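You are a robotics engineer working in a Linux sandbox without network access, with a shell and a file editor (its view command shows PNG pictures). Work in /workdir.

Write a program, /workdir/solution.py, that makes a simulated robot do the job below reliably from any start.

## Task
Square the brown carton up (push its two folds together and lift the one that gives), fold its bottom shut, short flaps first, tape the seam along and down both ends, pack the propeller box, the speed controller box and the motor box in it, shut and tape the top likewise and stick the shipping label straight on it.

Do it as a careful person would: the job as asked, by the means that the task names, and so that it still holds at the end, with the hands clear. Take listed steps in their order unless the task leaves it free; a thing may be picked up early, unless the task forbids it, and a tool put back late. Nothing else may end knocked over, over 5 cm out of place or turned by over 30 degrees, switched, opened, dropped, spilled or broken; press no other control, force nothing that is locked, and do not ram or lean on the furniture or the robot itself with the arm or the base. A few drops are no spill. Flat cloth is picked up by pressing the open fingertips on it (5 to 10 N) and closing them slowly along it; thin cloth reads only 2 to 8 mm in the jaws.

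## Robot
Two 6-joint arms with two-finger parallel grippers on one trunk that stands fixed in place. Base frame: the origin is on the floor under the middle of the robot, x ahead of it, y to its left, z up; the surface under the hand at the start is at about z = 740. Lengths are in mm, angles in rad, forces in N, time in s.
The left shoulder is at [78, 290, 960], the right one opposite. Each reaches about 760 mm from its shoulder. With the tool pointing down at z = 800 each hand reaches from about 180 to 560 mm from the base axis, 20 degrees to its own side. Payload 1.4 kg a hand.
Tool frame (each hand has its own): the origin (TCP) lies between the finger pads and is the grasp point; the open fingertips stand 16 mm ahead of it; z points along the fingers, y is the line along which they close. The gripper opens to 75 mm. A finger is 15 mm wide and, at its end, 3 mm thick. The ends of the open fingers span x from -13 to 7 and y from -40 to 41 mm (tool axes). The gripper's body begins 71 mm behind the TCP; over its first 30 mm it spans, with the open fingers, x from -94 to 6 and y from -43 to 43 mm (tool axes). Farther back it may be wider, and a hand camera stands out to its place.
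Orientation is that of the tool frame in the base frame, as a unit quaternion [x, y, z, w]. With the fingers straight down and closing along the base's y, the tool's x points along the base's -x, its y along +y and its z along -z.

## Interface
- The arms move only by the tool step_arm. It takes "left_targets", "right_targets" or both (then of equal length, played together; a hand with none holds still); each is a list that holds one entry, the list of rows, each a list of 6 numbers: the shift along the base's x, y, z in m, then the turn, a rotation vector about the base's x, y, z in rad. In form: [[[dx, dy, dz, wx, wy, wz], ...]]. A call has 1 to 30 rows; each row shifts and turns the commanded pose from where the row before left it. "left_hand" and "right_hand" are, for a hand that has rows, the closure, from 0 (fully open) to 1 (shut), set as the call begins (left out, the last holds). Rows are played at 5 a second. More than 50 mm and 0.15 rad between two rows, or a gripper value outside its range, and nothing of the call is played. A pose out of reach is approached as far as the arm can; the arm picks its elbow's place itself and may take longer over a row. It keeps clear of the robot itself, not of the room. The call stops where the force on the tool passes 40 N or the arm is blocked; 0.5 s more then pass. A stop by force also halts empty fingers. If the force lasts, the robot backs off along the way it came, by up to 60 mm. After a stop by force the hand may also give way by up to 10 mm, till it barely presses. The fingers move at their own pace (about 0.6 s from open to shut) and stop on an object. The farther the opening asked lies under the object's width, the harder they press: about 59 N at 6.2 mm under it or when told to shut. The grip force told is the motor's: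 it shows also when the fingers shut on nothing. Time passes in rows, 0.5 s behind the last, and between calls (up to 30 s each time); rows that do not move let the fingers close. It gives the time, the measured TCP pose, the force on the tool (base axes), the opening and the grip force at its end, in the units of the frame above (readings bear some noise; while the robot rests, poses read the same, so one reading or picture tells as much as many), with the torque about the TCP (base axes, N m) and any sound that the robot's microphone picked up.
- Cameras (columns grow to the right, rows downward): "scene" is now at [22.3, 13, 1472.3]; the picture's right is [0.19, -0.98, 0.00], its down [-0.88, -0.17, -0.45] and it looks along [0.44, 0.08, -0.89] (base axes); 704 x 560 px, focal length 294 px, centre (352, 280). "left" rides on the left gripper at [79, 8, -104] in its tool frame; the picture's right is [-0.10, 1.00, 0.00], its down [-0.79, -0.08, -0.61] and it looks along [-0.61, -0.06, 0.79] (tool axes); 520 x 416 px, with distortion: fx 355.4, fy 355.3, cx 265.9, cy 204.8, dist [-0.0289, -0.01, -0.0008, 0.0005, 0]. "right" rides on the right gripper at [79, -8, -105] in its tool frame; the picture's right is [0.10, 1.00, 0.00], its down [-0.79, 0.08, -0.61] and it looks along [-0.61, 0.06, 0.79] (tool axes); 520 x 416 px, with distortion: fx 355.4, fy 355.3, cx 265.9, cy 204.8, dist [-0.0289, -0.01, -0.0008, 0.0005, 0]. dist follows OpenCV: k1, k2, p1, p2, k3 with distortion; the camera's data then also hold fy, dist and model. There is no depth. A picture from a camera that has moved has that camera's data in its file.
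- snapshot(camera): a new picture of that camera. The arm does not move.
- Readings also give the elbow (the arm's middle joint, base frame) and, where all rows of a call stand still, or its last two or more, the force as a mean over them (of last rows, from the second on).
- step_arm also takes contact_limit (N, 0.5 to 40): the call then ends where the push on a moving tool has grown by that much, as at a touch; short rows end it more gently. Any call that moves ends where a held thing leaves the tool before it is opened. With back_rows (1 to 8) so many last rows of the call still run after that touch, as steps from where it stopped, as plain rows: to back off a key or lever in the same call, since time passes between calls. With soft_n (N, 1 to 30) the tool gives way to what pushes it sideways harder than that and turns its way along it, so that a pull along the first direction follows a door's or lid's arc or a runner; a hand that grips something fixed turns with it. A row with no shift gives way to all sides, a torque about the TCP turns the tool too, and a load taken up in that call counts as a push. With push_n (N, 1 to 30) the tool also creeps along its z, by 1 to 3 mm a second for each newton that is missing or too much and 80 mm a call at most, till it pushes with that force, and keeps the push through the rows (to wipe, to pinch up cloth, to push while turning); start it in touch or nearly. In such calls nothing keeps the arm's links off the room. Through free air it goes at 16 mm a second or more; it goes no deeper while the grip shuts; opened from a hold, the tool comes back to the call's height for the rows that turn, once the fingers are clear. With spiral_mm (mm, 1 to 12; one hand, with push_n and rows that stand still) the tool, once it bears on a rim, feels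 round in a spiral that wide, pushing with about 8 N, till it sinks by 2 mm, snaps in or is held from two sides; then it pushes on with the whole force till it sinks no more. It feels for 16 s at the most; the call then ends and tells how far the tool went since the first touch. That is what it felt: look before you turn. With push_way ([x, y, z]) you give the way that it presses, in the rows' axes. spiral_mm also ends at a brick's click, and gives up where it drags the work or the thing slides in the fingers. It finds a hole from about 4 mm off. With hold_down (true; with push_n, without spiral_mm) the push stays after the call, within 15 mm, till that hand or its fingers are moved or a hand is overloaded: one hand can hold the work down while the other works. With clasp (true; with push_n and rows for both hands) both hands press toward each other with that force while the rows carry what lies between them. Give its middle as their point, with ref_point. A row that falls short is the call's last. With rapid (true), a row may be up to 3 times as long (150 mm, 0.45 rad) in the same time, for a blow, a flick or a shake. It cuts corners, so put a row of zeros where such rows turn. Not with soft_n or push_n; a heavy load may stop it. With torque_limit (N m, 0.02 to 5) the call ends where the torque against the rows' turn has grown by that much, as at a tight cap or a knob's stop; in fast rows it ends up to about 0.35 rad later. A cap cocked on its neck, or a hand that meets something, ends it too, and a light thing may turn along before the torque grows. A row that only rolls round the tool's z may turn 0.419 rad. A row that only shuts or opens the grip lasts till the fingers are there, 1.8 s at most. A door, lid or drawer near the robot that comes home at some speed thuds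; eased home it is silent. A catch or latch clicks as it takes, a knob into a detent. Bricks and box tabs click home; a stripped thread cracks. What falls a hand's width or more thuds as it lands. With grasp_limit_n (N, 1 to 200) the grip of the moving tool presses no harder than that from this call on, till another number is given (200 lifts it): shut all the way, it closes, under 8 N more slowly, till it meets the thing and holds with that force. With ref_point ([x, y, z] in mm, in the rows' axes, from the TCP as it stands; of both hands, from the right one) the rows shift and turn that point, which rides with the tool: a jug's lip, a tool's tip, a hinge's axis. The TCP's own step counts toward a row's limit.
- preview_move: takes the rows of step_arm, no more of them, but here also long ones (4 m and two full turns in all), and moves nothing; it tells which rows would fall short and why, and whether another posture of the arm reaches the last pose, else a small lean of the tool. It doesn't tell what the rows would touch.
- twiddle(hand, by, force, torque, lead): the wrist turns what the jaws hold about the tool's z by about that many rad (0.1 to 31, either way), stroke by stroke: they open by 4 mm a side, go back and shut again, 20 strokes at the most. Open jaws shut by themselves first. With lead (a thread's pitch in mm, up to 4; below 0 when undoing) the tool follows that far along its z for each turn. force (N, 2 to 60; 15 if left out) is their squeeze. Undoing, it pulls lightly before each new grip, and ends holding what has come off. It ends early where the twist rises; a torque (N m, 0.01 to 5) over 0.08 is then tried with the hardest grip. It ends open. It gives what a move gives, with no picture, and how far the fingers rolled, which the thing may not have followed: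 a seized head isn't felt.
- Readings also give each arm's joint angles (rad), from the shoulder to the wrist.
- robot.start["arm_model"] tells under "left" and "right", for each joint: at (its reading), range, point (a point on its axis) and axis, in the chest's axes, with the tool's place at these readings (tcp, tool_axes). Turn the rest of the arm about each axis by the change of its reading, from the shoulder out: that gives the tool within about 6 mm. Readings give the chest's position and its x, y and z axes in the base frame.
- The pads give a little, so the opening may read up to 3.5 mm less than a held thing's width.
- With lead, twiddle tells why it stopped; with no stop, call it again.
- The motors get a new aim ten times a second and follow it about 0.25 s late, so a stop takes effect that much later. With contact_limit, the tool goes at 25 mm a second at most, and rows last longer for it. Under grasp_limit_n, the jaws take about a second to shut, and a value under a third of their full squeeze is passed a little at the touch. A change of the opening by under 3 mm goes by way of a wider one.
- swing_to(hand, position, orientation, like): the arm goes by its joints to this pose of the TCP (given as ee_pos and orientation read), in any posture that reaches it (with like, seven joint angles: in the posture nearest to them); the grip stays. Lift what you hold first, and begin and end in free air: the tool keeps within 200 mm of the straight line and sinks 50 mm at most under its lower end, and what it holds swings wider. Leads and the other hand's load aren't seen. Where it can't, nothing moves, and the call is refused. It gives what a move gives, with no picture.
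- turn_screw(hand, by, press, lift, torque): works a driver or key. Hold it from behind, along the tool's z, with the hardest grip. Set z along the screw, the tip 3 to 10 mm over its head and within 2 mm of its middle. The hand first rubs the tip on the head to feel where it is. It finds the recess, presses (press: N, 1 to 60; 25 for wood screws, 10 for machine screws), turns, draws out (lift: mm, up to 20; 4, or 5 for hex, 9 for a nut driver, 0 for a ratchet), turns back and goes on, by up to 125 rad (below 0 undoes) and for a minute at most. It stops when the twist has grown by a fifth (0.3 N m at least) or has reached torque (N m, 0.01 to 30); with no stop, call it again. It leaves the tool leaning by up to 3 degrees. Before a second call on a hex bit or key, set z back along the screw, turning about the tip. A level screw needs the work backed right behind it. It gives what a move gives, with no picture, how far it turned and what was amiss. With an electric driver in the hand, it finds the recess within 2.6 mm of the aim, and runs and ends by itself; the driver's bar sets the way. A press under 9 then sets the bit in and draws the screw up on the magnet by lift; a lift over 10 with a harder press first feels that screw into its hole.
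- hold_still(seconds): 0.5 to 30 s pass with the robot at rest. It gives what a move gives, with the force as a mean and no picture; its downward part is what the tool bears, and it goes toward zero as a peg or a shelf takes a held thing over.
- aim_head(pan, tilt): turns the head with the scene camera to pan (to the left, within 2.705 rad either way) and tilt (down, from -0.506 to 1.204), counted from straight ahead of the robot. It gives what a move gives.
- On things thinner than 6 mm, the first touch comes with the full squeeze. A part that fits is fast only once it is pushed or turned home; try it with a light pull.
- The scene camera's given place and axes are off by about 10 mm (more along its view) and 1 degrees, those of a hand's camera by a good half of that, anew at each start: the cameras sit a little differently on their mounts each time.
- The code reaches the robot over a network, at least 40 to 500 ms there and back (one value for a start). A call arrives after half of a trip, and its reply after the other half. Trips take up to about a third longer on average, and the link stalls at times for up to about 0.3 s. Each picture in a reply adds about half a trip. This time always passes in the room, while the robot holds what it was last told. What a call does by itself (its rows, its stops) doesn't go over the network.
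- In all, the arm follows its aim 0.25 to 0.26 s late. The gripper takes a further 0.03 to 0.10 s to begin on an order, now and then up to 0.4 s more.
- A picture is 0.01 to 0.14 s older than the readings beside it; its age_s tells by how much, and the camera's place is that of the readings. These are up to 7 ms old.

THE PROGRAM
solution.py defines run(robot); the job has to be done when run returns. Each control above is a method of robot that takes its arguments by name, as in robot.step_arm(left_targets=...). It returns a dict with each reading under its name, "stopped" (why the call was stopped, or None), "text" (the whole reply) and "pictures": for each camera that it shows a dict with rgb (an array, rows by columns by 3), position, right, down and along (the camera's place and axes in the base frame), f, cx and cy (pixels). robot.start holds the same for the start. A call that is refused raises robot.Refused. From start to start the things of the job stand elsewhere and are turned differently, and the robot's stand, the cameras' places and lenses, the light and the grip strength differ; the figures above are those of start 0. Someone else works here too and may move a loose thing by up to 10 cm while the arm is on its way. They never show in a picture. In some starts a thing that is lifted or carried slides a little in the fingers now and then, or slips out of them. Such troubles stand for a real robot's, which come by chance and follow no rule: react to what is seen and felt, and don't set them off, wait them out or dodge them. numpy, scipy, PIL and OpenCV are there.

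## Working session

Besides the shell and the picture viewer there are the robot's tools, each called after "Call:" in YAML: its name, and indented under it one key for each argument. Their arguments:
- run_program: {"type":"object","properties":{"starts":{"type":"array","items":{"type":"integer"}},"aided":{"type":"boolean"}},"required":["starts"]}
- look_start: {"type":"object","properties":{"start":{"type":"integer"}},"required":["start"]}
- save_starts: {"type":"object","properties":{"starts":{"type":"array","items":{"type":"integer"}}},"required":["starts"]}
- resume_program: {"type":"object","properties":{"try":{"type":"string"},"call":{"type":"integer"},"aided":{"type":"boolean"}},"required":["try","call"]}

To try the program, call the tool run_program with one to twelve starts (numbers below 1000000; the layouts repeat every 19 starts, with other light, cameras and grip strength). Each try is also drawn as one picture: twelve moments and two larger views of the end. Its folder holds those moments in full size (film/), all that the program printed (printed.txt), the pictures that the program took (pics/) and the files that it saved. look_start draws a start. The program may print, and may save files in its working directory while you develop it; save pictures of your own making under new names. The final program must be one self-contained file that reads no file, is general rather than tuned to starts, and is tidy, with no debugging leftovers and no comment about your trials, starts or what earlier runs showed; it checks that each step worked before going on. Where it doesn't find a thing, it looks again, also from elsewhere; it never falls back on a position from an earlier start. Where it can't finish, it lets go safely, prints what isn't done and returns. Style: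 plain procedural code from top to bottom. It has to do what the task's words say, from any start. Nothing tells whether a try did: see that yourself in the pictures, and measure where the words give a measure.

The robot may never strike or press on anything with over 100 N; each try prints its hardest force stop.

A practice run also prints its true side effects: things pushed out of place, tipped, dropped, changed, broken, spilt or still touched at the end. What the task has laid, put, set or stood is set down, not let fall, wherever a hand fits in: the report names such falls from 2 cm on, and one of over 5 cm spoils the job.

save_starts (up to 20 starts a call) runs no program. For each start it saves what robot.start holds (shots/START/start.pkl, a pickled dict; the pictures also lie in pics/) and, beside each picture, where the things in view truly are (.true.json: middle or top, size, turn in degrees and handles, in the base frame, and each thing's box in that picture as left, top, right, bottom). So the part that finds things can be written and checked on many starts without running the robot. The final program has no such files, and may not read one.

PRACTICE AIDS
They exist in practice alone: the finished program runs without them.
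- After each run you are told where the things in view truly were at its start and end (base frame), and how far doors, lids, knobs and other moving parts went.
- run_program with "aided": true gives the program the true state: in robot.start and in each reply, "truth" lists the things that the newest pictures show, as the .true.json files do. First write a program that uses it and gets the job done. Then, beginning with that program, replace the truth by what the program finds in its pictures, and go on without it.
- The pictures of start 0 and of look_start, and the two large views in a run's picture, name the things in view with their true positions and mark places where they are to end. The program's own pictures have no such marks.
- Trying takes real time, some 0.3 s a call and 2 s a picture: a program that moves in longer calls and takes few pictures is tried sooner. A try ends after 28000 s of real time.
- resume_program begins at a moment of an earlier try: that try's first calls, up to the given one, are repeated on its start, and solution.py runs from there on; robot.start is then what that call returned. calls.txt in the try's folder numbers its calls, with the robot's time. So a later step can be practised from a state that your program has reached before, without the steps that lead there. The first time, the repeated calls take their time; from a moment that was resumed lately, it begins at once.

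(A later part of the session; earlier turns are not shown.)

```bash
cd /workdir; cat src/a_geometry.py src/b_things.py src/c_arms.py src/d_motion.py
```

```text
"""Sets up, packs, tapes and labels the brown carton with two arms.

The carton is squared lying on its side, stood on its head to have its bottom shut and taped,
turned upright, packed, shut, taped and labelled. Lengths are in mm, forces in N, joint angles
in rad and all other angles in degrees.
"""
from collections import namedtuple
from types import SimpleNamespace

import cv2
import numpy as np
from numpy.linalg import norm
from scipy.optimize import least_squares
from scipy.spatial.transform import Rotation

DEG = np.pi / 180
ZERO = np.zeros(3)
AHEAD, LEFT, UP = np.eye(3)
TABLE = 740.0

# What is known as the job goes on: the robot, its last readings, and where the things are.
world = SimpleNamespace()


class Trouble(Exception):
    """A step did not go as it should."""


# ------------------------------------------------------------------ geometry

def spin(axis, angle):
    """Rotation matrices about a base axis, for angles in rad of any shape."""
    i, j = (axis + 1) % 3, (axis + 2) % 3
    R = np.zeros(np.shape(angle) + (3, 3))
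    R[..., axis, axis] = 1
    R[..., i, i] = R[..., j, j] = np.cos(angle)
    R[..., j, i] = np.sin(angle)
    R[..., i, j] = -R[..., j, i]
    return R


def Rx(angle):
    return spin(0, angle * DEG)


def Ry(angle):
    return spin(1, angle * DEG)


def Rz(angle):
    return spin(2, angle * DEG)


def sin(angle):
    return np.sin(angle * DEG)


def cos(angle):
    return np.cos(angle * DEG)


def wrap(angle, period=360):
    return (angle + period / 2) % period - period / 2


def rotvec(R):
    return Rotation.from_matrix(R).as_rotvec()


def rotmat(w):
    return Rotation.from_rotvec(w).as_matrix()


def apply(R, v):
    return (R @ np.asarray(v, float)[..., None])[..., 0]


def inverse(R):
    return np.swapaxes(R, -1, -2)


def unit(v):
    return v / norm(v, axis=-1, keepdims=True)


def grid(*axes):
    return np.stack(np.meshgrid(*axes, indexing='ij'), -1).reshape(-1, len(axes)).astype(float)


CUBE = grid((0, 1), (0, 1), (0, 1))


def slab(corner, a, b, c):
    """The eight corners of a box, from one corner and its three edges."""
    return np.asarray(corner, float) + CUBE @ np.array([a, b, c], float)


def block(xs, ys, zs):
    return grid(xs, ys, zs)


def disc(centre, radius, zs):
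    angles = np.arange(0, 360, 15)
    return np.array([(centre[0] + radius * cos(a), centre[1] + radius * sin(a), z)
                     for z in zs for a in angles])


def at_place(points, place):
    """Points moved from a thing's own frame to its place (x, y, yaw) on the table."""
    place = np.asarray(place, float)
    return apply(Rz(place[..., 2]), points) + place * [1, 1, 0]


def gaps(spheres, solids):
    """The least distance of each sphere (..., 4) from the boxes (n, 8, 3)."""
    edges = solids[:, [4, 2, 1]] - solids[:, :1]
    axes = unit(edges)
    local = (spheres[..., :3] @ axes.reshape(-1, 3).T).reshape(spheres.shape[:-1] + (-1, 3))
    d = np.abs(local - apply(axes, solids.mean(1))) - norm(edges, axis=2) / 2
    return (norm(np.maximum(d, 0), axis=-1) + np.minimum(d.max(-1), 0)).min(-1) - spheres[..., 3]


def sphere_gap(a, b):
    """The least distance between two sets of spheres."""
    d = norm(a[..., :, None, :3] - b[..., None, :, :3], axis=-1)
    return (d - a[..., :, None, 3] - b[..., None, :, 3]).min((-1, -2))


# ------------------------------------------------------------------ the things

LENGTH, WIDTH, CARD, FLAP = 210.0, 140.0, 3.6, 70.7
HINGE = (48.0, 44.0, 48.0, 44.0)   # half the height of the front, right, back and left wall
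FLAT, INVERTED, LYING, UPRIGHT = range(4)   # quarter turns away from the robot

# wall: the angle between a long and a short wall. flaps: bottom four, then top four; 90 is shut.
Carton = namedtuple('Carton', 'place turns wall flaps')

BOXES = {'propeller box': (140.0, 44.0, 28.0),
         'speed controller box': (78.0, 50.0, 26.0),
         'motor box': (56.0, 56.0, 42.0)}
BOX_COLOURS = dict(zip(BOXES, ('orange', 'green', 'blue')))
BOX_MASS, BOX_SQUEEZE = 0.08, 20

# The tape gun in its own frame, as it lies on its side with the handle behind.
GUN_HEIGHT = TABLE + 29
GUN_ROLLER = np.array([143.0, -50.0, 0.0])
GUN_HANDLE, GUN_MASS, GUN_MIDDLE = 23.0, 0.45, np.array([20.0, 0.0, 0.0])
GUN_SOLIDS = np.array([block((-152, -16), (-28, -5), (-29, 16)),
                       block((-16, 94), (-46, 64), (-29, 25)),
                       block((94, 155), (-62, -10), (-29, 25))])
GUN_SPHERES = np.array([(39 + 30 * cos(a), 9 + 30 * sin(a), 0, 30) for a in range(0, 360, 60)]
                       + [(143, -50, z, 14) for z in (-14, 14)]
                       + [(110, -30, z, 18) for z in (-10, 10)]
                       + [(x, -16.5, 0, 17) for x in range(-140, -20, 25)], float)

# The feeder in its own frame, with the label standing out toward the robot.
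FEEDER = block((-53, 57), (-59, 59), (TABLE, TABLE + 75))
LABEL_END = np.array([-83.0, 0.0, TABLE + 75])
LABEL = block((-83, 17), (-30, 30), (TABLE + 75, TABLE + 75.2))

# The leaflet leans back from the middle of its lower edge.
LEAFLET_SLOPE = np.array([0.589, 0.0, 0.808])
LEAFLET = slab((0, -210, TABLE), 328 * LEAFLET_SLOPE, 420 * LEFT, (8.1, 0, -5.9))
DRAWINGS = [slab(TABLE * UP + (up - 27) * LEAFLET_SLOPE + (left - width / 2) * LEFT,
                 54 * LEAFLET_SLOPE, width * LEFT, ZERO)
            for left, up, width in ((-102, 44, 100), (100, 47, 80), (150, 133, 62), (49, 135, 78),
                                    (-53, 127, 64), (150, 215, 54), (47, 222, 54), (-55, 226, 48),
                                    (-157, 227, 60))]

# The robot's own base plate and camera post, and the side wall of the room.
FIXTURES = np.array([block((-70, 156), (-403, 403), (875, 893)),
                     block((-60, 20), (-40, 40), (890, 1500)),
                     block((-300, 900), (520, 540), (0, 1600))])
TABLE_TOP = block((150, 1000), (-950, 550), (TABLE - 40, TABLE))[None]


def carton_slabs(carton):
    """The carton's four walls and eight flaps as it rests on the table."""
    side = WIDTH * np.array([0, -cos(carton.wall), sin(carton.wall)])
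    corners = np.cumsum([LENGTH / 2 * LEFT - side / 2, -LENGTH * LEFT, side, LENGTH * LEFT, -side], 0)
    slabs = np.zeros((12, 8, 3))
    for k in range(4):
        start, run = corners[k], corners[k + 1] - corners[k]
        along = unit(run)
        out = np.array([0, -along[2], along[1]])
        slabs[k] = slab(start - HINGE[k] * AHEAD, run, 2 * HINGE[k] * AHEAD, CARD * out)
        for index, end in ((k, -AHEAD), (k + 4, AHEAD)):
            angle = carton.flaps[index]
            face = out * cos(angle) + end * sin(angle)
            slabs[4 + index] = slab(start + CARD * along + HINGE[k] * end + CARD / 2 * (out - face),
                                    run - 2 * CARD * along, FLAP * (end * cos(angle) - out * sin(angle)),
                                    CARD * face)
    slabs = slabs @ Ry(90 * carton.turns).T
    slabs[..., 2] += TABLE - slabs[..., 2].min()
    return at_place(slabs, carton.place)


def with_flaps(carton, indices, angle):
    flaps = np.array(carton.flaps, float)
    flaps[list(indices)] = angle
    return carton._replace(flaps=flaps)


def box_solid(name, place):
    length, width, height = BOXES[name]
    return at_place(block((-length / 2, length / 2), (-width / 2, width / 2),
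                          (TABLE, TABLE + height)), place)


def solids_of(name, place):
    if name in BOXES:
        return box_solid(name, place)[None]
    if name == 'tape gun':
        return at_place(GUN_SOLIDS + GUN_HEIGHT * UP, place)
    if name == 'label feeder':
        return at_place(np.array([FEEDER, LABEL]), place)
    return at_place(LEAFLET[None], place)


def obstacles(*without):
    """Everything that stands on the table, and the fixtures, as boxes."""
    solids = [FIXTURES] + [solids_of(name, place) for name, place in world.places.items()
                           if name not in without]
    if world.carton and 'carton' not in without:
        solids += [carton_slabs(carton) for carton in [world.carton] + world.maybe]
    return np.concatenate(solids)


def loose_things():
    """The things on the table that may be put aside."""
    return [name for name in (*BOXES, 'tape gun') if name in world.places]


# ------------------------------------------------------------------ the arms

HANDS = ('left', 'right')
OTHER = {'left': 'right', 'right': 'left'}
SIDE = {'left': -1, 'right': 1}
SHOULDER = {hand: np.array([60.0, -300.0 * SIDE[hand], 960.0]) for hand in HANDS}
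UPPER_ARM, FOREARM, ELBOW_BEND, WRIST = 264.0, 252.2, 0.2402, 74.0
TOOL = np.array([44.0, 0.0, 166.3])
LOWEST = np.array([-2.583, -1.535, 0.035, -1.535, 0.035, -2.059])
HIGHEST = np.array([3.019, 2.059, 3.054, 1.535, 3.106, 2.059])
STIFFNESS = np.array([80.0, 80.0, 80.0, 10.0, 10.0, 10.0])   # N m per rad
BACKLASH = np.array([.12, .05, .03, .04, .05, .04]) * DEG
FRICTION = np.array([.28, .2, .35, .66, .73, .56]) * DEG + BACKLASH   # the lag that it causes
LOAD_FRICTION = np.array([0, .12, .09, 0, 0, 0]) * DEG   # more of that lag for each N m
MOST_TRIM = np.array([1, 1.5, 1.5, 3, 3, 3]) * DEG
DOWN = np.diag([-1.0, 1.0, -1.0])
TIP = np.array([-0.5, 0.0, 16.0])
HEEL = np.array([-8.0, 0.0, 16.0])   # the corner of the fingertips that does not slip

# The spread of each arm's errors: joint zeros, give under load, camera mount, shoulder mount.
ARM_ERRORS = np.r_[np.array([1, 1, 1, 2, 1.5, 2]) * DEG, 0, .002, .002, .012, .02, 0,
                   5, 4, 7, [.5 * DEG] * 3, [4] * 3, [DEG] * 3]

# What a hand holds, in the tool's frame.
Cargo = namedtuple('Cargo', 'name width mass middle spheres')
NOTHING = Cargo(None, 0.0, 0.0, ZERO, np.zeros((0, 4)))

# A point of the tool is to be at p with the tool turned to R, pushing with force.
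Goal = namedtuple('Goal', 'p R point jaws force cargo squeeze', defaults=(ZERO, 0.0, ZERO, NOTHING, 200))


def tool(yaw, pitch=0, lean=0, roll=0):
    """Fingers down, then pitched to point toward yaw and leant to point to the left of it."""
    return Rz(yaw) @ Ry(-pitch) @ Rx(lean) @ Rz(roll) @ DOWN


def shifted(goal, by=ZERO, **changes):
    return goal._replace(p=goal.p + by, **changes)


def backed(goal, distance, up=0, **changes):
    return shifted(goal, up * UP - distance * goal.R[:, 2], force=ZERO, **changes)


def placed(goal, place):
    """A goal moved from a thing's own frame to its place, or to many places."""
    R = Rz(place[..., 2])
    return goal._replace(p=at_place(goal.p, place), R=R @ goal.R, force=apply(R, goal.force))


def tip_depth(R, direction):
    """How far the corners of the shut fingertips stand out from their middle in a direction."""
    return np.abs(direction @ R) @ [7.5, 3, 0]


def chain(hand, q):
    """The tool's pose, and a point on each joint's axis with that axis, for joints (..., 6)."""
    s = SIDE[hand]
    base = spin(2, s * q[..., 0])
    link = [(base @ spin(1, a))[..., 2] for a in (q[..., 1], q[..., 1] + q[..., 2] - ELBOW_BEND)]
    wrist = base @ spin(1, q[..., 1:4].sum(-1))
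    R = wrist @ spin(0, s * (q[..., 4] - np.pi / 2)) @ spin(2, s * q[..., 5])
    none = 0 * link[0]
    points = np.cumsum(np.stack([none + SHOULDER[hand], 20 * base[..., 0], UPPER_ARM * link[0],
                                 FOREARM * link[1], WRIST * wrist[..., 2], none], -2), -2)
    axes = np.stack([none + s * UP] + [base[..., 1]] * 3 + [s * wrist[..., 0], s * R[..., 2]], -2)
    return points[..., 5, :] + R @ TOOL, R, points, axes


def joint_margin(q):
    return np.minimum(q - LOWEST, HIGHEST - q).min(-1)


def inverse_chain(hand, p, R):
    """The joints for a pose of the tool, and how far they are from their limits."""
    s = SIDE[hand]
    w = p - R @ TOOL - SHOULDER[hand]
    azimuth = np.arctan2(w[..., 1], w[..., 0])
    M = spin(2, -azimuth) @ R
    pitch = (np.arctan2(M[..., 0, 2], M[..., 2, 2]) + 0.6) % (2 * np.pi) - 0.6
    out = np.hypot(w[..., 0], w[..., 1]) - 20 - WRIST * np.sin(pitch)
    up = w[..., 2] - WRIST * np.cos(pitch)
    span = np.hypot(out, up)
    elbow = np.arccos(np.clip((span ** 2 - UPPER_ARM ** 2 - FOREARM ** 2)
                              / (2 * UPPER_ARM * FOREARM), -1, 1))
    lift = np.arctan2(out, up) - np.arctan2(FOREARM * np.sin(elbow),
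                                            UPPER_ARM + FOREARM * np.cos(elbow))
    q = np.stack([s * azimuth, lift, elbow + ELBOW_BEND, pitch - lift - elbow - ELBOW_BEND,
                  np.pi / 2 - s * np.arcsin(np.clip(M[..., 1, 2], -1, 1)),
                  s * np.arctan2(M[..., 1, 0], M[..., 1, 1])], -1)
    return q, np.minimum(joint_margin(q), (UPPER_ARM + FOREARM - span) / 150)


def torques(links, where, force):
    """The joint torques (N m) of a force that acts at a place."""
    points, axes = links[2:]
    moments = np.cross(where[..., None, :] - points, np.asarray(force)[..., None, :])
    return (moments * axes).sum(-1) / 1000


def outer_torques(links, goal):
    """The joint torques that carry a goal's cargo and push with its force."""
    p, R = links[:2]
    return (torques(links, p + R @ goal.cargo.middle, 9.81 * goal.cargo.mass * UP)
            + torques(links, p + R @ goal.point, goal.force))


def weight_torques(links):
    """The joint torques that carry the arm itself."""
    p, R, points, axes = links
    middles = [points[..., i:i + 2, :].mean(-2) for i in (1, 2, 3, 4)]
    middles.append(points[..., 5, :] + 70 * R[..., 2])
    return sum(torques(links, middle, 9.81 * mass * UP) * (np.arange(6) < i + 2)
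               for i, (middle, mass) in enumerate(zip(middles, (1.24, .85, .46, .35, .75))))


def true_pose(hand, q, load, errors):
    """Where the tool truly is when the joints read q and bear the torques load."""
    p, R = chain(hand, q + errors[:6] - errors[6:12] * load)[:2]
    tilt = rotmat(errors[21:24])
    return apply(tilt, p - SHOULDER[hand]) + SHOULDER[hand] + errors[18:21], tilt @ R


def joint_load(hand, q, goal):
    links = chain(hand, q)
    return weight_torques(links) + outer_torques(links, goal)


def tool_pose(hand, q, goal):
    return true_pose(hand, q, joint_load(hand, q, goal), world.arms[hand].errors)


def solve(hand, goal):
    """The joint readings at which the tool truly meets a goal, and their margin."""
    p = aim_p = goal.p - apply(goal.R, goal.point)
    aim_R = goal.R
    for _ in range(2):
        q = inverse_chain(hand, aim_p, aim_R)[0]
        got_p, got_R = tool_pose(hand, q, goal)
        aim_p, aim_R = aim_p + p - got_p, goal.R @ inverse(got_R) @ aim_R
    return inverse_chain(hand, aim_p, aim_R)


def hand_spheres(hand, jaws):
    """The gripper with its camera as spheres in the tool's frame, the fingertips first."""
    finger = [(-.5, 2, 10, 7), (-5, 4, -8, 11), (-10, 7, -28, 17), (-18, 12, -50, 22),
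              (-65, 12, -64, 20)]
    camera = -8 * SIDE[hand]
    return np.array([(x, s * (y + jaws / 2), z, r) for x, y, z, r in finger for s in (1, -1)]
                    + [(x, y, -82, 26) for x in (-18, -70) for y in (-21, 21)]
                    + [(-44, 0, z, 32) for z in (-110, -140, -170)]
                    + [(x, camera, -126, 8) for x in (0, 20, 40, 60)] + [(86, camera, -113, 19)])


def arm_spheres(hand, q, jaws, cargo=NOTHING):
    """The whole arm as spheres (..., n, 4): gripper, cargo, wrist, forearm and upper arm."""
    p, R, points, axes = chain(hand, q + world.arms[hand].errors[:6])
    points, axes = np.moveaxis(points, -2, 0), np.moveaxis(axes, -2, 0)
    carried = np.vstack([hand_spheres(hand, jaws), cargo.spheres])
    along = (points[3] - points[2]) / FOREARM
    knee = points[2] + 60 * (along * np.sin(ELBOW_BEND) + np.cross(along, axes[2]) * np.cos(ELBOW_BEND))
    rods = [(points[4], points[4] - 65 * SIDE[hand] * axes[4], 3, 36),
            (points[3] - 15 * axes[3], points[3] + 15 * axes[3], 2, 38), (points[3], knee, 7, 40),
            (points[2] - 25 * axes[2], points[2] + 25 * axes[2], 2, 42), (points[2], points[1], 6, 42)]
    centres = np.concatenate([p[..., None, :] + carried[:, :3] @ inverse(R)]
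                             + [np.linspace(a, b, n, axis=-2) for a, b, n, r in rods], -2)
    radii = np.concatenate([carried[:, 3]] + [[r] * n for a, b, n, r in rods])
    return np.concatenate([centres, np.broadcast_to(radii[:, None], centres.shape[:-1] + (1,))], -1)


def clearance(spheres, solids):
    """How far an arm is from the boxes and from its own upper arm."""
    return np.minimum(gaps(spheres[..., :-3, :], solids).min(-1),
                      sphere_gap(spheres[..., :-20, :], spheres[..., -6:, :]) - 10)


# ------------------------------------------------------------------ moving

def readings(hand):
    angles = np.array(world.reply[hand + '_joint angles'], float)[[0, 1, 3, 4, 5, 6]]
    return angles - BACKLASH * world.arms[hand].drift


def opening(hand):
    return world.reply[hand + '_width']


def measured(hand):
    """The hand's last goal, moved to where the hand has really got to."""
    goal = world.arms[hand].goal
    p, R = tool_pose(hand, readings(hand), goal)
    return goal._replace(p=p + R @ goal.point, R=R)


def adopt(hand):
    """Take where the hand is as its goal, with no push."""
    arm = world.arms[hand]
    arm.trim, arm.wanted = np.zeros(6), readings(hand)
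    arm.goal = arm.goal._replace(force=ZERO)
    arm.goal = measured(hand)


def spheres_now(hand):
    return arm_spheres(hand, readings(hand), opening(hand), world.arms[hand].goal.cargo)


def motor_aims(hand, path, goal):
    """Aims for the soft joints that make up for their friction, the cargo and the wanted push."""
    arm = world.arms[hand]
    aims = path + arm.trim + outer_torques(chain(hand, path), goal) / STIFFNESS
    for aim, q, load in zip(aims, path, joint_load(hand, path, goal)):
        arm.drift = np.clip(arm.drift + (q - arm.wanted) / (0.25 * DEG), -1, 1)
        arm.wanted = q
        aim += (FRICTION + LOAD_FRICTION * np.abs(load)) * arm.drift
    return np.clip(aims, LOWEST + 0.01, HIGHEST - 0.01)


def resample(path, counts):
    """Divide each step of a path into so many parts."""
    return np.vstack([path[:1]] + [np.linspace(a, b, n + 1)[1:]
                                   for a, b, n in zip(path, path[1:], counts)])


def rows_of(hand, path):
    p, R = chain(hand, path)[:2]
    return np.c_[np.diff(p, axis=0) / 1000, rotvec(R[1:] @ inverse(R[:-1]))]


def rows_needed(hand, path, step, turn):
    rows = rows_of(hand, path)
    return np.maximum(norm(rows[:, :3], axis=1) * 1000 / step, norm(rows[:, 3:], axis=1) / turn)


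def play(paths, goals, rest):
    """Run the arms together through joints and forces (n, 9), to end at their goals."""
    count = max(len(path) for path in paths.values()) + rest
    aims, grips = {}, {}
    for hand, path in paths.items():
        arm = world.arms[hand]
        path = path[np.minimum(np.arange(count), len(path) - 1)]
        pushing = goals[hand]._replace(force=path[:, 6:])
        aims[hand] = np.vstack([arm.sent, motor_aims(hand, path[:, :6], pushing)])
        if goals[hand].jaws != arm.goal.jaws:
            grips[hand + '_hand'] = float(np.clip(1 - goals[hand].jaws / 75, 0, 1))
            grips['grasp_limit_n'] = min(goals[hand].squeeze for hand in paths)
        arm.goal = goals[hand]
    parts = np.max([rows_needed(hand, aims[hand], 45, 0.135) for hand in aims], 0).astype(int) + 1
    aims = {hand: resample(aims[hand], parts) for hand in aims}
    for first in range(0, parts.sum(), 30):
        targets = {}
        for hand, path in aims.items():
            targets[hand + '_targets'] = [rows_of(hand, path[first:first + 31]).tolist()]
            world.arms[hand].sent = path[first:first + 31][-1]
        world.reply = world.robot.step_arm(**targets, **grips)
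        world.heard += (world.reply.get('heard') or '').split(', ')
        grips = {}
        if world.reply['stopped']:
            for hand in HANDS:
                adopt(hand)
                world.arms[hand].sent = readings(hand)
            raise Trouble(world.reply['stopped'])
        for hand in aims:
            if any(key.startswith(hand + ' hand out of reach') for key in world.reply):
                adopt(hand)
                raise Trouble('the %s hand could not follow its way' % hand)


def move(step=10, turn=6, rest=1, **ways):
    """Move the hands in straight lines, side by side, through a goal or a list of goals each."""
    ways = {hand: way if isinstance(way, list) else [way] for hand, way in ways.items()}
    last = {hand: world.arms[hand].goal for hand in ways}
    paths = {hand: [np.r_[world.arms[hand].wanted, last[hand].force]] for hand in ways}
    for k in range(max(len(way) for way in ways.values())):
        legs, count = {}, 1
        for hand, way in ways.items():
            a, b = last[hand], way[min(k, len(way) - 1)]
            a, w = shifted(a, a.R @ (b.point - a.point)), rotvec(b.R @ a.R.T)
            count = max(count, norm(b.p - a.p) / step, norm(w) / (turn * DEG), norm(b.force - a.force) / 2)
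            legs[hand], last[hand] = (a, b, w), b
        t = np.linspace(0, 1, int(np.ceil(count)) + 1)[1:, None]
        for hand, (a, b, w) in legs.items():
            line = b._replace(p=a.p + t * (b.p - a.p), R=rotmat(t * w) @ a.R,
                              force=a.force + t * (b.force - a.force))
            q, margin = solve(hand, line)
            if margin.min() < -0.04:
                raise Trouble('the %s hand cannot reach there' % hand)
            paths[hand] += list(np.c_[q, line.force])
    paths = {hand: np.array(path) for hand, path in paths.items()}
    swing = np.max([np.abs(np.diff(path[:, :6], axis=0)).max(1) for path in paths.values()], 0)
    parts = (swing / (1.3 * turn * DEG)).astype(int) + 1
    play({hand: resample(path, parts)[1:] for hand, path in paths.items()}, last, rest)


def settle(*hands, within=2.0):
    """Trim the aims of hands that are free until they are truly at their goals."""
    for _ in range(4):
        off = [hand for hand in hands if norm(measured(hand).p - world.arms[hand].goal.p) > within]
        if not off:
            return
        for hand in off:
            arm = world.arms[hand]
            error = arm.wanted - readings(hand)
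            error *= np.abs(error) > np.array([.08, .08, .08, .15, .15, .3]) * DEG
            onward = error * arm.drift >= 0.75 * np.abs(error)
            arm.trim = np.clip(arm.trim + np.where(onward, 1, 0.7) * error, -MOST_TRIM, MOST_TRIM)
            arm.drift = np.where(onward, arm.drift, 0.8 * np.sign(error))
        move(rest=2, **{hand: world.arms[hand].goal for hand in off})


def wait(seconds):
    world.reply = world.robot.hold_still(seconds=seconds)


def grip(hand, jaws, squeeze=200):
    move(rest=4 if squeeze == 200 else 7, **{hand: world.arms[hand].goal._replace(jaws=jaws, squeeze=squeeze)})


def free_way(hand, start, end, jaws, other, solids):
    """Joints from start to end that keep clear of the boxes and of the other arm's spheres."""
    def room(q):
        spheres = arm_spheres(hand, q, jaws, world.arms[hand].goal.cargo)
        return np.minimum(clearance(spheres, solids), sphere_gap(spheres, other) - 20)

    def line(*stops):
        stops = np.array(stops)
        return resample(stops, (np.abs(np.diff(stops, axis=0)).max(1) / 0.06).astype(int) + 1)

    def is_free(path):
        need = 30
        for q, there in ((start, room_at_ends[0]), (end, room_at_ends[1])):
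            need = np.minimum(need, there - 3 + 25 * np.abs(path - q).max(1))
        return (room(path) >= need).all()

    room_at_ends = room(np.array([start, end]))
    if is_free(line(start, end)):
        return line(start, end)
    random = np.random.default_rng(0)
    raised = np.array([0, -0.15, -0.15, 0.15, 0, 0])
    for spread in (0.5, 1, 1.5, 2, 3, 4):
        vias = np.array([start, end]) + spread * (raised + random.normal(0, 0.15, (120, 2, 6)))
        vias += random.uniform(0, 0.5, (120, 2, 1)) * np.array([end - start, start - end])
        vias = np.clip(vias, LOWEST + 0.1, HIGHEST - 0.1)
        paths = [line(start, *via, end) for via in vias[room(vias).min(1) > 25]]
        for path in sorted(paths, key=len)[:40]:
            if is_free(path):
                return path
    raise Trouble('the %s arm has no free way' % hand)


def travel(rest=2, **goals):
    """Bring the hands through free air to their goals, together where that is safe."""
    solids = np.concatenate([obstacles(), TABLE_TOP])
    ends, jaws, paths = {}, {}, {}
    for hand, goal in goals.items():
        ends[hand], margin = solve(hand, goal)
        if margin < 0:
            raise Trouble('the %s hand cannot reach there' % hand)
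        jaws[hand] = max(goal.jaws, opening(hand))

    def spheres(hand, q):
        return arm_spheres(hand, q, jaws[hand], goals[hand].cargo)

    def follow(paths):
        for hand, path in paths.items():
            arm = world.arms[hand]
            arm.trim = np.zeros(6)
            pace = 0.7 if arm.goal.cargo.name else 1.0
            rows = np.r_[0, np.cumsum(rows_needed(hand, path, 42 * pace, 0.125 * pace) + 1e-6)]
            t = np.linspace(0, 1, int(rows[-1]) + 3)[1:]
            eased = rows[-1] * np.interp(t, [0, t[0], 1 - t[0], 1], [0, t[0] / 2, 1 - t[0] / 2, 1])
            paths[hand] = np.array([np.interp(eased, rows, joint) for joint in path.T]).T
        count = max(len(path) for path in paths.values())
        return {hand: path[np.minimum(np.arange(count), len(path) - 1)] for hand, path in paths.items()}

    def run(paths):
        play({hand: np.c_[path, np.zeros((len(path), 3))] for hand, path in paths.items()}, goals, rest)

    order = sorted(goals, key=lambda hand: -sphere_gap(spheres(hand, ends[hand]), spheres_now(OTHER[hand])))
    other = spheres_now(OTHER[order[0]])
    for hand in order:
        paths[hand] = free_way(hand, world.arms[hand].wanted, ends[hand], jaws[hand], other, solids)
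        other = spheres(hand, ends[hand])
    paths = follow(paths)
    if len(paths) == 2:
        apart = sphere_gap(*[spheres(hand, path) for hand, path in paths.items()])
        if apart.min() < min(50, apart[0] - 3, apart[-1] - 3):
            for hand in order:
                run({hand: paths[hand]})
            return
    run(paths)


def park(**azimuths):
    """Draw the hands in to their own shoulders, turned outward, for the head to see the table."""
    goals = {}
    for hand, azimuth in (azimuths or {'left': 5, 'right': 30}).items():
        yaw, goal = -SIDE[hand] * azimuth, world.arms[hand].goal
        p = SHOULDER[hand] + Rz(yaw) @ [270, 0, 40]
        if norm(p - goal.p) > 1:
            goals[hand] = goal._replace(p=p, R=tool(yaw, 15), point=ZERO, force=ZERO)
    if goals:
        travel(**goals)


def renew_aim(hand):
    """Tell the robot the hand's aim outright, as steps add up wrongly after a stop."""
    p, R = chain(hand, world.arms[hand].sent)[:2]
    world.reply = world.robot.swing_to(hand=hand, position=p.tolist(), like=world.reply[hand + '_joint angles'],
                                       orientation=Rotation.from_matrix(R).as_quat().tolist())


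def start_arms(robot):
    world.robot, world.reply, world.heard, world.arms = robot, robot.start, [], {}
    for hand in HANDS:
        arm = world.arms[hand] = SimpleNamespace(errors=np.zeros(24), drift=np.zeros(6))
        p, R = chain(hand, readings(hand))[:2]
        camera = robot.start['pictures'][hand]
        axes = np.array([camera[key] for key in ('right', 'down', 'along')], float).T
        arm.goal, arm.mount = Goal(p, R, jaws=75.0), (R.T @ (camera['position'] - p), R.T @ axes)
        arm.sent = readings(hand)
        adopt(hand)
```

```bash
cd /workdir; cat src/h_planning.py src/j_carton.py
```

```text
# ------------------------------------------------------------------ planning
#
# A pose is a dict with a goal for one hand or both, given about a thing's place. It may also hold
# the 'body' that the hands move, the 'share' of the way to that place at which it is taken, and
# an 'offset' of the thing from that place.
# A job is a list of parts; each part is a dict of the styles it can be done in, with their poses.
# Ease is 1 where there is fair room for the joints and round the arms, and 0 where there is none.

# The places of the carton at which the arms may be able to do each of its jobs.
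SQUARING_PLACES = grid(range(335, 471, 15), range(-335, -154, 20), range(-20, 5, 6))
TURNING_PLACES = grid(range(375, 481, 15), range(-255, -79, 25), range(-26, -1, 6))
FOLDING_PLACES = grid(range(335, 426, 15), range(-250, -89, 20), range(-10, 7, 4))
PACKING_PLACES = grid(range(350, 411, 15), range(-250, -169, 20), range(-10, 7, 4))
TAPING_PLACES = grid(range(395, 471, 15), range(-250, -89, 20), range(32, 53, 4))


def body_of(solids):
    """Boxes as a cloud of small spheres."""
    edges = solids[:, [4, 2, 1]] - solids[:, :1]
    points = (solids[:, :1] + grid(np.linspace(0, 1, 5), (0, 1), (0, 1)) @ edges).reshape(-1, 3)
    return np.c_[points, np.zeros(len(points))]


def carton_body(carton, shift=ZERO):
    return body_of(carton_slabs(carton._replace(place=ZERO)) + shift)[::2]


def stance(pose, places):
    """For each place, the ease of a pose for the arms alone, and all that it fills as spheres."""
    easy, arms, aimed = np.full(len(places), 2.0), [], []
    for hand in HANDS:
        if hand in pose:
            goal = placed(pose[hand], places)
            q, margin = solve(hand, goal)
            aims = q + outer_torques(chain(hand, q), goal) / STIFFNESS
            arms.append(arm_spheres(hand, q, goal.jaws, goal.cargo))
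            aimed.append(arm_spheres(hand, aims, goal.jaws) if goal.force.any() else arms[-1])
            easy = np.min([easy, margin / 0.12, (joint_margin(aims) + 0.04) / 0.12,
                           clearance(aimed[-1], FIXTURES) / 20], 0)
    if len(arms) == 2:
        easy = np.minimum(easy, np.minimum(sphere_gap(*arms), sphere_gap(*aimed)) / 20)
    if 'body' in pose:
        arms.append(np.insert(at_place(pose['body'][:, :3], places[:, None]), 3, 0, axis=-1))
    return easy, np.concatenate(arms, -2)


def on_the_way(pose, places, start):
    places = places if start is None else start + pose.get('share', 1) * (places - start)
    return places + apply(Rz(places[:, 2]), pose.get('offset', ZERO))


def ease(poses, places, solids, movable=(), start=None, slack=0):
    """The ease of going through some poses, for each place. Movable things only lessen it."""
    easy = np.full(len(places), 2.0)
    for pose in poses:
        live = np.flatnonzero(easy > 0)
        if len(live):
            own, spheres = stance(pose, on_the_way(pose, places[live], start))
            easy[live] = np.minimum(easy[live], own)
            live, spheres = live[own > 0], spheres[own > 0]
        if len(live):
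            easy[live] = np.minimum(easy[live], (gaps(spheres, solids).min(-1) + slack) / 20)
            if len(movable):
                easy[live] = np.minimum(easy[live], np.maximum(gaps(spheres, movable).min(-1) / 15, 0.9))
    return easy


def rate(job, places, start=None):
    """The ease of each part of a job on the carton, by style and place."""
    solids = obstacles('carton', *loose_things())
    movable = np.array([solid for name in loose_things() for solid in solids_of(name, world.places[name])])
    return [np.array([ease(poses, places, solids, movable, start) for poses in part.values()])
            for part in job]


def job_ease(job, places, start=None):
    return np.min([ratings.max(0) for ratings in rate(job, places, start)], 0)


def choose(places, easy):
    """The place that is easiest along with those round it, as the carton may land off; and its ease."""
    nearness = np.exp(-(((places[:, None] - places) / [22, 28, 7]) ** 2).sum(-1))
    easy = np.clip(easy, 0, 1)
    best = (easy + 2 * nearness @ easy / nearness.sum(1).max()).argmax()
    return places[best], easy[best]


def room_of(poses, place, start=None):
    return np.vstack([stance(pose, on_the_way(pose, place[None], start))[1][0] for pose in poses])


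def best_styles(job, place, start=None):
    """The style in which each part of a job is best done at a place, and the room that it takes."""
    styles = [list(part)[np.minimum(ratings, 1.05).argmax()]
              for part, ratings in zip(job, rate(job, place[None], start))]
    return styles, np.vstack([room_of(part[style], place, start) for part, style in zip(job, styles)])


# ------------------------------------------------------------------ moving the carton

# For a quarter turn the hands tilt the carton in the air, set its edge down and let it roll on.
LIFT, TILT_IN_AIR, LAST_TILT = 22, 60, 80
GRIP_OFFSET = {FLAT: (-12, 0, 18), INVERTED: (-25, 0, 10), LYING: (-22, 0, 18), UPRIGHT: (0, 0, 20)}


def work(*poses, **options):
    """Move the hands through poses that are given about the carton's place."""
    move(**options, **{hand: [placed(pose[hand], pose.get('place', world.carton.place)) for pose in poses]
                       for hand in HANDS if hand in poses[0]})


def approach(pose):
    """Travel to a pose close to the carton, and check that the carton is still there."""
    travel(**{hand: placed(pose[hand], world.carton.place) for hand in HANDS if hand in pose})
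    make_sure_of_carton()


def hovering(pose, back, up=0):
    return {key: backed(value, back, up) if key in HANDS else value for key, value in pose.items()}


def lag(hand):
    """By how much a hand falls short of its goal, about the carton's place."""
    return Rz(-world.carton.place[2]) @ (world.arms[hand].goal.p - measured(hand).p)


def is_lifted(carton, turn):
    """The carton is lifted to turn it, and as an open tube, which sliding would skew."""
    return turn or (carton.wall >= 60 and carton.flaps[:4].max() < 60)


def rolling_shift(carton, tilt):
    """How far behind its place a tilted carton has to be to roll down into that place."""
    slabs, landing = carton_slabs(carton._replace(place=ZERO)), max(tilt, TILT_IN_AIR)
    shift = (slabs[:4, :, 2].mean() - TABLE) * (sin(landing) - 1) - slabs[..., 0].max() * cos(landing)
    return shift * min(tilt / TILT_IN_AIR, 1) * AHEAD


def sliding_goal(hand, carton, pitch, lean, out):
    """Shut fingertips against a fold of the flat carton, or against an end wall of the square one."""
    R = tool(0, pitch, SIDE[hand] * lean)
    if carton.wall < 60:
        reach = LENGTH / 2 + WIDTH / 2 * cos(carton.wall)
        height = TABLE + tip_depth(R, UP) + (hand == 'right') * WIDTH * sin(carton.wall - 2) * (carton.wall > 7)
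    else:
        reach = LENGTH / 2 + CARD
        height = carton_slabs(carton)[:4, :, 2].mean() + (15 if carton.turns == UPRIGHT else 0)
    return Goal(height * UP - (reach + tip_depth(R, LEFT) + out) * SIDE[hand] * LEFT, R, TIP)


def lifting_goal(hand, carton, pitch, lean, out, tilt):
    """Open fingertips against an end wall of the tilted carton."""
    walls = carton_slabs(carton._replace(place=ZERO, turns=carton.turns + tilt / 90))[:4]
    p = walls.mean((0, 1)) + Ry(tilt) @ GRIP_OFFSET[carton.turns] + rolling_shift(carton, tilt)
    R = tool(0, pitch - min(tilt, TILT_IN_AIR), SIDE[hand] * lean, SIDE[hand] * 90)
    return Goal(p - (LENGTH / 2 + CARD + out) * SIDE[hand] * LEFT, R, HEEL, 52.0)


def clasp_goal(hand, carton, style, tilt=0, out=0, up=0, squeeze=0, down=0):
    lifted, pitch, lean = style
    goal = lifting_goal(hand, carton, pitch, lean, out, tilt) if lifted else sliding_goal(hand, carton, pitch, lean, out)
    return shifted(goal, up * UP, force=squeeze * SIDE[hand] * LEFT - down * UP)


def standing_off(carton):
    return {'out': 12, 'up': 40} if carton.wall < 60 else {'out': 26, 'up': 15}


def carrying(carton, turn=0):
    """The job of taking the carton between both hands to a place, maybe with a quarter turn."""
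    lift = LIFT * is_lifted(carton, turn)
    if turn:
        pitches, leans = (46, 52, 40, 58, 34, 64, 28, 70, 22, 78), [50]
    elif carton.wall < 60:   # fingertips that point the way they go dig into the table
        pitches, leans = (0, 12) if carton.place[0] < 420 else (0, 12, 25, 40), (0, 15, -15)
    elif lift:
        pitches, leans = (30, 15, 45, 0, 60), (50, 34) if carton.turns == FLAT else [50]
    else:
        pitches, leans = (15, 30, 45, 0), (35, 50)
    styles = [(lift, pitch, lean) for lean in leans for pitch in pitches]
    stages = [(0, 0, 0), (1, turn * LAST_TILT, 0)] + [(share, turn * share * TILT_IN_AIR, lift)
                                                      for share in (1, 0.5, 0)[:2 + bool(lift)]]

    def poses(hand, style):
        return ([{hand: clasp_goal(hand, carton, style, tilt, up=up, squeeze=4), 'share': share}
                 for share, tilt, up in stages]
                + [{hand: clasp_goal(hand, carton, style, tilt, **standing_off(carton)), 'share': share}
                   for share, tilt, up in stages[:2]])
    body = [{'body': carton_body(carton._replace(turns=carton.turns + tilt / 90),
                                 rolling_shift(carton, tilt) + up * UP), 'share': share}
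            for share, tilt, up in [(1, 90 * turn, 0), (1, turn * TILT_IN_AIR, 0)] + stages[3:]]
    return [{style: poses(hand, style) for style in styles} for hand in HANDS] + [{None: body}]


def turning(carton):
    return carrying(carton, 1)


def plan_carry(job, places, turn=0):
    """The carton as it will stand at the best of some places for a job, and the ease of that place."""
    carton = world.carton
    after = carton._replace(turns=(carton.turns + turn) % 4)
    easy = job_ease(job(after), places) * (places[:, 0] > min(world.front, 285) + 45 + 35 * (after.turns % 2))
    if (easy > 0).any():
        easy[easy > 0] = np.minimum(easy[easy > 0], job_ease(carrying(carton, turn), places[easy > 0], carton.place) + 0.1)
    place, easy = choose(places, easy)
    return after._replace(place=place), easy


def clear_way(job, places, turn):
    """Choose where to take the carton and clear the way; gives it as it will stand, and the styles."""
    for _ in range(6):
        carton = world.carton
        after, easy = plan_carry(job, places, turn)
        if easy < 0.15:
            after, easy = plan_carry(carrying, TURNING_PLACES if turn else (places + carton.place) / 2, turn)
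        if easy < 0.15:
            break
        styles, room = best_styles(carrying(carton, turn), after.place, carton.place)
        if not make_room(np.vstack([room, best_styles(job(after), after.place)[1]])):
            return after, styles
        survey()
    raise Trouble('there is no place for the carton')


def catch_up():
    """Aim beyond by as much as the drag of the carton has held the hands back."""
    R, sideways = Rz(world.carton.place[2]), (lag('left') + lag('right'))[1] / 2
    short = {hand: R @ [lag(hand)[0], sideways, 0] for hand in HANDS}
    if 5 < max(norm(by) for by in short.values()) < 45:
        move(step=5, rest=2, **{hand: shifted(world.arms[hand].goal, short[hand]) for hand in HANDS})


def carry(job, places, turn=0):
    """Take the carton, with a quarter turn or none, to a place that is cleared for a job."""
    after, styles = clear_way(job, places, turn)
    carton, tilt = world.carton, turn * LAST_TILT

    def pose(share, *args, **options):
        both = {hand: clasp_goal(hand, carton, style, *args, **options) for hand, style in zip(HANDS, styles)}
        return {**both, 'place': carton.place + share * (after.place - carton.place)}

    # The fingertips bear lightly on the table beside the flat carton, lest they ride over it.
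    lift, bearing = LIFT * is_lifted(carton, turn), 1.0 * (carton.wall < 7)
    squeeze = 5 if lift else 3 if carton.wall < 60 else 4.5
    approach(pose(0, **standing_off(carton)))
    work(pose(0, out=10, up=6 * bearing), rest=2)
    settle(*HANDS, within=3)
    if bearing:
        work(pose(0, out=10, down=bearing), step=3, rest=2)
    work(pose(0, squeeze=1, down=bearing), step=4, rest=2)
    work(pose(0, squeeze=squeeze, down=bearing), rest=2)
    if abs(lag('left')[1] - lag('right')[1]) > 20:
        raise Trouble('the hands do not hold the carton')
    world.maybe = [after]
    held = {'up': lift, 'squeeze': squeeze, 'down': -0.5 if lift else bearing}
    work(*[pose(share, turn * share * TILT_IN_AIR, **held) for share in np.linspace(0, 1, 10)],
         step=10, turn=3.5, rest=2)
    world.carton, world.maybe = after, [carton]
    if lift:
        work(pose(1, turn * TILT_IN_AIR, squeeze=squeeze), step=5, rest=2)
    else:
        catch_up()
    if turn:
        work(*[pose(1, angle, squeeze=3, down=1) for angle in np.linspace(TILT_IN_AIR, tilt, 4)], step=5, rest=2)
    work(pose(1, tilt), pose(1, tilt, out=10, up=6 * bearing), step=5)
    work(pose(1, tilt, **standing_off(carton)))
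    world.maybe = []
    park()
    world.maybe = [carton]
    survey()


def stands_well(job, places, moves):
    """Whether the carton is well enough placed for a job; less is asked after each move."""
    easy = job_ease(job(world.carton), world.carton.place[None])[0]
    return easy > 0.8 or easy > max(0.1, plan_carry(job, places)[1] - 0.25 - 0.2 * moves)


def arrange(job, places):
    """Bring the carton to where a job can be done and clear the way; gives the styles to do it in."""
    moves = 0
    for _ in range(8):
        if stands_well(job, places, moves):
            styles, room = best_styles(job(world.carton), world.carton.place)
            if not make_room(room):
                return styles
            survey()
        elif moves < 4:
            carry(job, places)
            moves += 1
    raise Trouble('there is no place for the carton')


def turn_to(turns, job, places):
    """Roll the carton away from the robot by quarter turns, to end at a place for a job."""
    for _ in range(6):
        if world.carton.turns == turns:
            return
        aim = (job, places) if (world.carton.turns + 1) % 4 == turns else (turning, TURNING_PLACES)
        if plan_carry(*aim, 1)[1] < 0.5:
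            arrange(turning, TURNING_PLACES)
        carry(*aim, 1)
    raise Trouble('the carton does not stand as it should')


# ------------------------------------------------------------------ squaring

def fold_pose(carton, yaws, wall, push=0, down=(0, 0), out=0):
    """The left hand as a stop at the left fold, and the right one at the fold that rises."""
    left = np.array([0, LENGTH / 2 + WIDTH / 2 * cos(carton.wall), TABLE + CARD])
    right = left - (LENGTH + WIDTH * cos(wall)) * LEFT + WIDTH * sin(wall) * UP
    force = push * unit(left - right)
    return {'left': Goal(left + (4 + out) * LEFT - CARD * UP, tool(yaws[0], 0, -48), np.array([-3.0, 3, 16]),
                         0.0, -force[1] * LEFT - down[0] * UP),
            'right': Goal(right - out * LEFT, tool(yaws[1], 0, 45), np.array([-3.0, 6, 16]),
                          6.0, force - down[1] * UP),
            'body': carton_body(carton._replace(wall=wall), (left + right) / 2 * LEFT)}


def squaring(carton):
    def poses(key, yaw):
        way = [fold_pose(carton, (yaw, yaw), wall, push, (4, 0)) for wall, push in ((2, 10), (60, 6), (110, 5))]
        way.append(hovering(fold_pose(carton, (yaw, yaw), 2, out=8), 0, 25))
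        way.append(hovering(way[0], 60) if key == 'left' else fold_pose(carton, (yaw, yaw), 135, down=(0, 5)))
        return [{key: pose[key]} for pose in way]
    offset = WIDTH / 2 * cos(carton.wall) * LEFT
    return ([{yaw: poses(key, yaw) for yaw in yaws}
             for key, yaws in (('left', (15, 0, 28, 42)), ('right', (0, -12, -22)), ('body', (0,)))]
            + [{style: [{**pose, 'offset': offset} for pose in poses] for style, poses in part.items()}
               for part in carrying(carton._replace(wall=90.0))])


def square_up():
    """Push the folds together, lift the right one and bend it well past square, as it springs back."""
    if world.carton.wall > 78:
        return
    yaws = arrange(squaring, SQUARING_PLACES)
    carton = world.carton

    def pose(*args, **options):
        return fold_pose(carton, yaws, *args, **options)

    def shape(wall):
        shift = WIDTH / 2 * (cos(carton.wall) - cos(wall)) * LEFT
        return carton._replace(place=carton.place + Rz(carton.place[2]) @ shift, wall=wall)

    def press(walls, forces):
        work(*[{'right': pose(wall, down=(0, force))['right'], 'place': carton.place}
               for wall, force in zip(walls, forces)], rest=2)

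    flat = carton.wall < 7
    wall = 2 if flat else carton.wall
    approach(hovering(pose(wall, out=8), 0, 25))
    work(pose(wall, out=8), step=5, rest=2)
    settle(*HANDS)
    work(pose(wall, 2, (1, flat)), step=3, rest=3)
    work(pose(wall, 7, (4, 2 * flat)), rest=2)
    world.maybe = [shape(wall) for wall in range(15, 100, 15)]
    if flat:
        for push in range(8, 21, 2):
            work(pose(9, push, (4, 0)), step=4, rest=3)
            if lag('right')[2] < 8 or abs(lag('left')[1] - lag('right')[1]) > 20:
                break
    for wall, push in ((14, 12), (20, 9), (30, 7), (45, 6.5), (60, 6), (75, 5.5), (90, 5), (110, 5)):
        if wall > carton.wall:
            if abs(lag('left')[1] - lag('right')[1]) > 30 or abs(lag('right')[2]) > 25:
                raise Trouble('a hand has slipped off its fold')
            work(pose(wall, push, (4, 0)), step=6, rest=2)

    work(pose(114, 1, (2, 6)), step=8)
    work({'left': pose(114)['left']}, {'left': backed(pose(114)['left'], 60)})
    world.carton, world.maybe = shape(114), []
    park(left=5)
    world.maybe = [shape(wall) for wall in (60, 75, 90)]
    press(range(120, 139, 6), (6, 5.5, 5, 4.5))
    wait(2)   # a crease sets the better the longer it is held
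    press(range(130, 76, -9), (3.5, 4, 4, 4, 3, 3))
    press([80], [0])
    move(right=backed(world.arms['right'].goal, 15, 15))
    world.carton = shape(88)
    survey()
    if world.carton.wall <= 78:
        raise Trouble('the carton has sprung back')


# ------------------------------------------------------------------ folding the flaps

def upper_flaps(carton):
    """Which flaps are the upper ones: the two short ones by hand, and the near and the far long one."""
    if carton.turns == INVERTED:
        return {'left': 3, 'right': 1}, (0, 2)
    return {'left': 7, 'right': 5}, (6, 4)


def on_flap(carton, index, angle, radius):
    """The middle of a flap, so far from its hinge, and the direction in which it shuts."""
    flap = carton_slabs(with_flaps(carton, [index], angle)._replace(place=ZERO))[4 + index]
    return (flap[0] + flap[5]) / 2 + radius * unit(flap[2] - flap[0]), unit(flap[0] - flap[1])


def short_flap_goal(hand, carton, pitch, angle, push=1, out=0):
    p, shutting = on_flap(carton, upper_flaps(carton)[0][hand], angle, 59)
    R = tool(0, pitch, SIDE[hand] * 31, SIDE[hand] * 90)
    return Goal(p - (CARD / 2 + tip_depth(R, shutting) + out) * shutting, R, TIP, 0.0,
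                push * np.interp(angle, (0, 18, 110, 138), (0.5, 5, 5, 3)) * shutting)


def short_folding(carton):
    def pose(pitch, angle, **options):
        return {hand: short_flap_goal(hand, carton, pitch, angle, **options) for hand in HANDS}
    return [{pitch: [pose(pitch, 138), pose(pitch, 80), pose(pitch, 0), pose(pitch, 0, push=0, out=25),
                     {'body': carton_body(carton)}] for pitch in (4, -6)}]


def fold_short_flaps():
    """Push both short flaps in at once, well past shut."""
    pitch = arrange(short_folding, FOLDING_PLACES)[0]
    carton, flaps = world.carton, list(upper_flaps(world.carton)[0].values())

    def pose(angle, **options):
        return {hand: short_flap_goal(hand, carton, pitch, angle, **options) for hand in HANDS}

    approach(pose(0, push=0, out=25))
    work(pose(0, push=0, out=10), rest=2)
    settle(*HANDS, within=3)
    world.maybe = [with_flaps(carton, flaps, angle) for angle in (0, 40, 80)]
    for angles in np.array_split(np.arange(-2, 139, 10), 3):
        work(*[pose(angle) for angle in angles], step=6, rest=2)
    wait(9)
    behind = max(norm(lag(hand)) for hand in HANDS)
    work(*[pose(angle, push=0) for angle in range(126, 65, -12)])
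    work(pose(66, push=0, out=25))
    if behind > 20:
        raise Trouble('a short flap has not given way')
    world.carton, world.maybe = with_flaps(carton, flaps, 86), [carton]
    survey()
    if world.carton.flaps[flaps].min() <= 62:
        raise Trouble('the short flaps do not stay down')


def pinch_goal(carton, index, style, angle, down=0, jaws=0.0):
    """Fingers that come along a long flap from its end and lean with it."""
    hand, lean, roll = style
    p, shutting = on_flap(carton, index, angle, 50)
    R = tool(0, angle * np.sign(p[0]), SIDE[hand] * lean, SIDE[hand] * roll)
    return {hand: Goal(p - 85 * SIDE[hand] * LEFT, R, ZERO, jaws, -down * UP)}


def long_folding(carton):
    def poses(index, style):
        return [pinch_goal(carton, index, style, 72, 9), pinch_goal(carton, index, style, 0, 9),
                hovering(pinch_goal(carton, index, style, 0, jaws=34.0), 65),
                hovering(pinch_goal(carton, index, style, 42, jaws=24.0), 65)]
    styles = [('left', lean, 90) for lean in (74, 62)]
    return ([{style: poses(index, style) for style in styles} for index in upper_flaps(carton)[1]]
            + [{None: [{'body': carton_body(carton)}]}])


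def bend_long_flaps():
    """Pinch each long flap and bend it in, so that one hand can then press both down."""
    for k, index in enumerate(upper_flaps(world.carton)[1]):
        if world.carton.flaps[index] > 27:
            continue
        style = arrange(lambda carton: long_folding(carton)[k:], FOLDING_PLACES)[0]
        carton, first = world.carton, max(world.carton.flaps[index], 0)

        def pose(*args, **options):
            return pinch_goal(carton, index, style, *args, **options)

        approach(hovering(pose(first, jaws=34.0), 65))
        work(pose(first, jaws=34.0), rest=2)
        grip(style[0], 0.0)
        world.maybe = [with_flaps(carton, [index], 36)]
        work(pose(first, 9))
        work(*[pose(angle, 9) for angle in np.linspace(first, 72, 10)[1:]], turn=2.3, rest=2)
        work(pose(62, 6), pose(52, 3), pose(42, 1), turn=3.5)
        grip(style[0], 24.0)
        work(hovering(pose(42, jaws=24.0), 65))
        world.carton, world.maybe = world.maybe[0], [carton]
        survey()
        if world.carton.flaps[index] <= 27:
            raise Trouble('a long flap does not stay bent')
```

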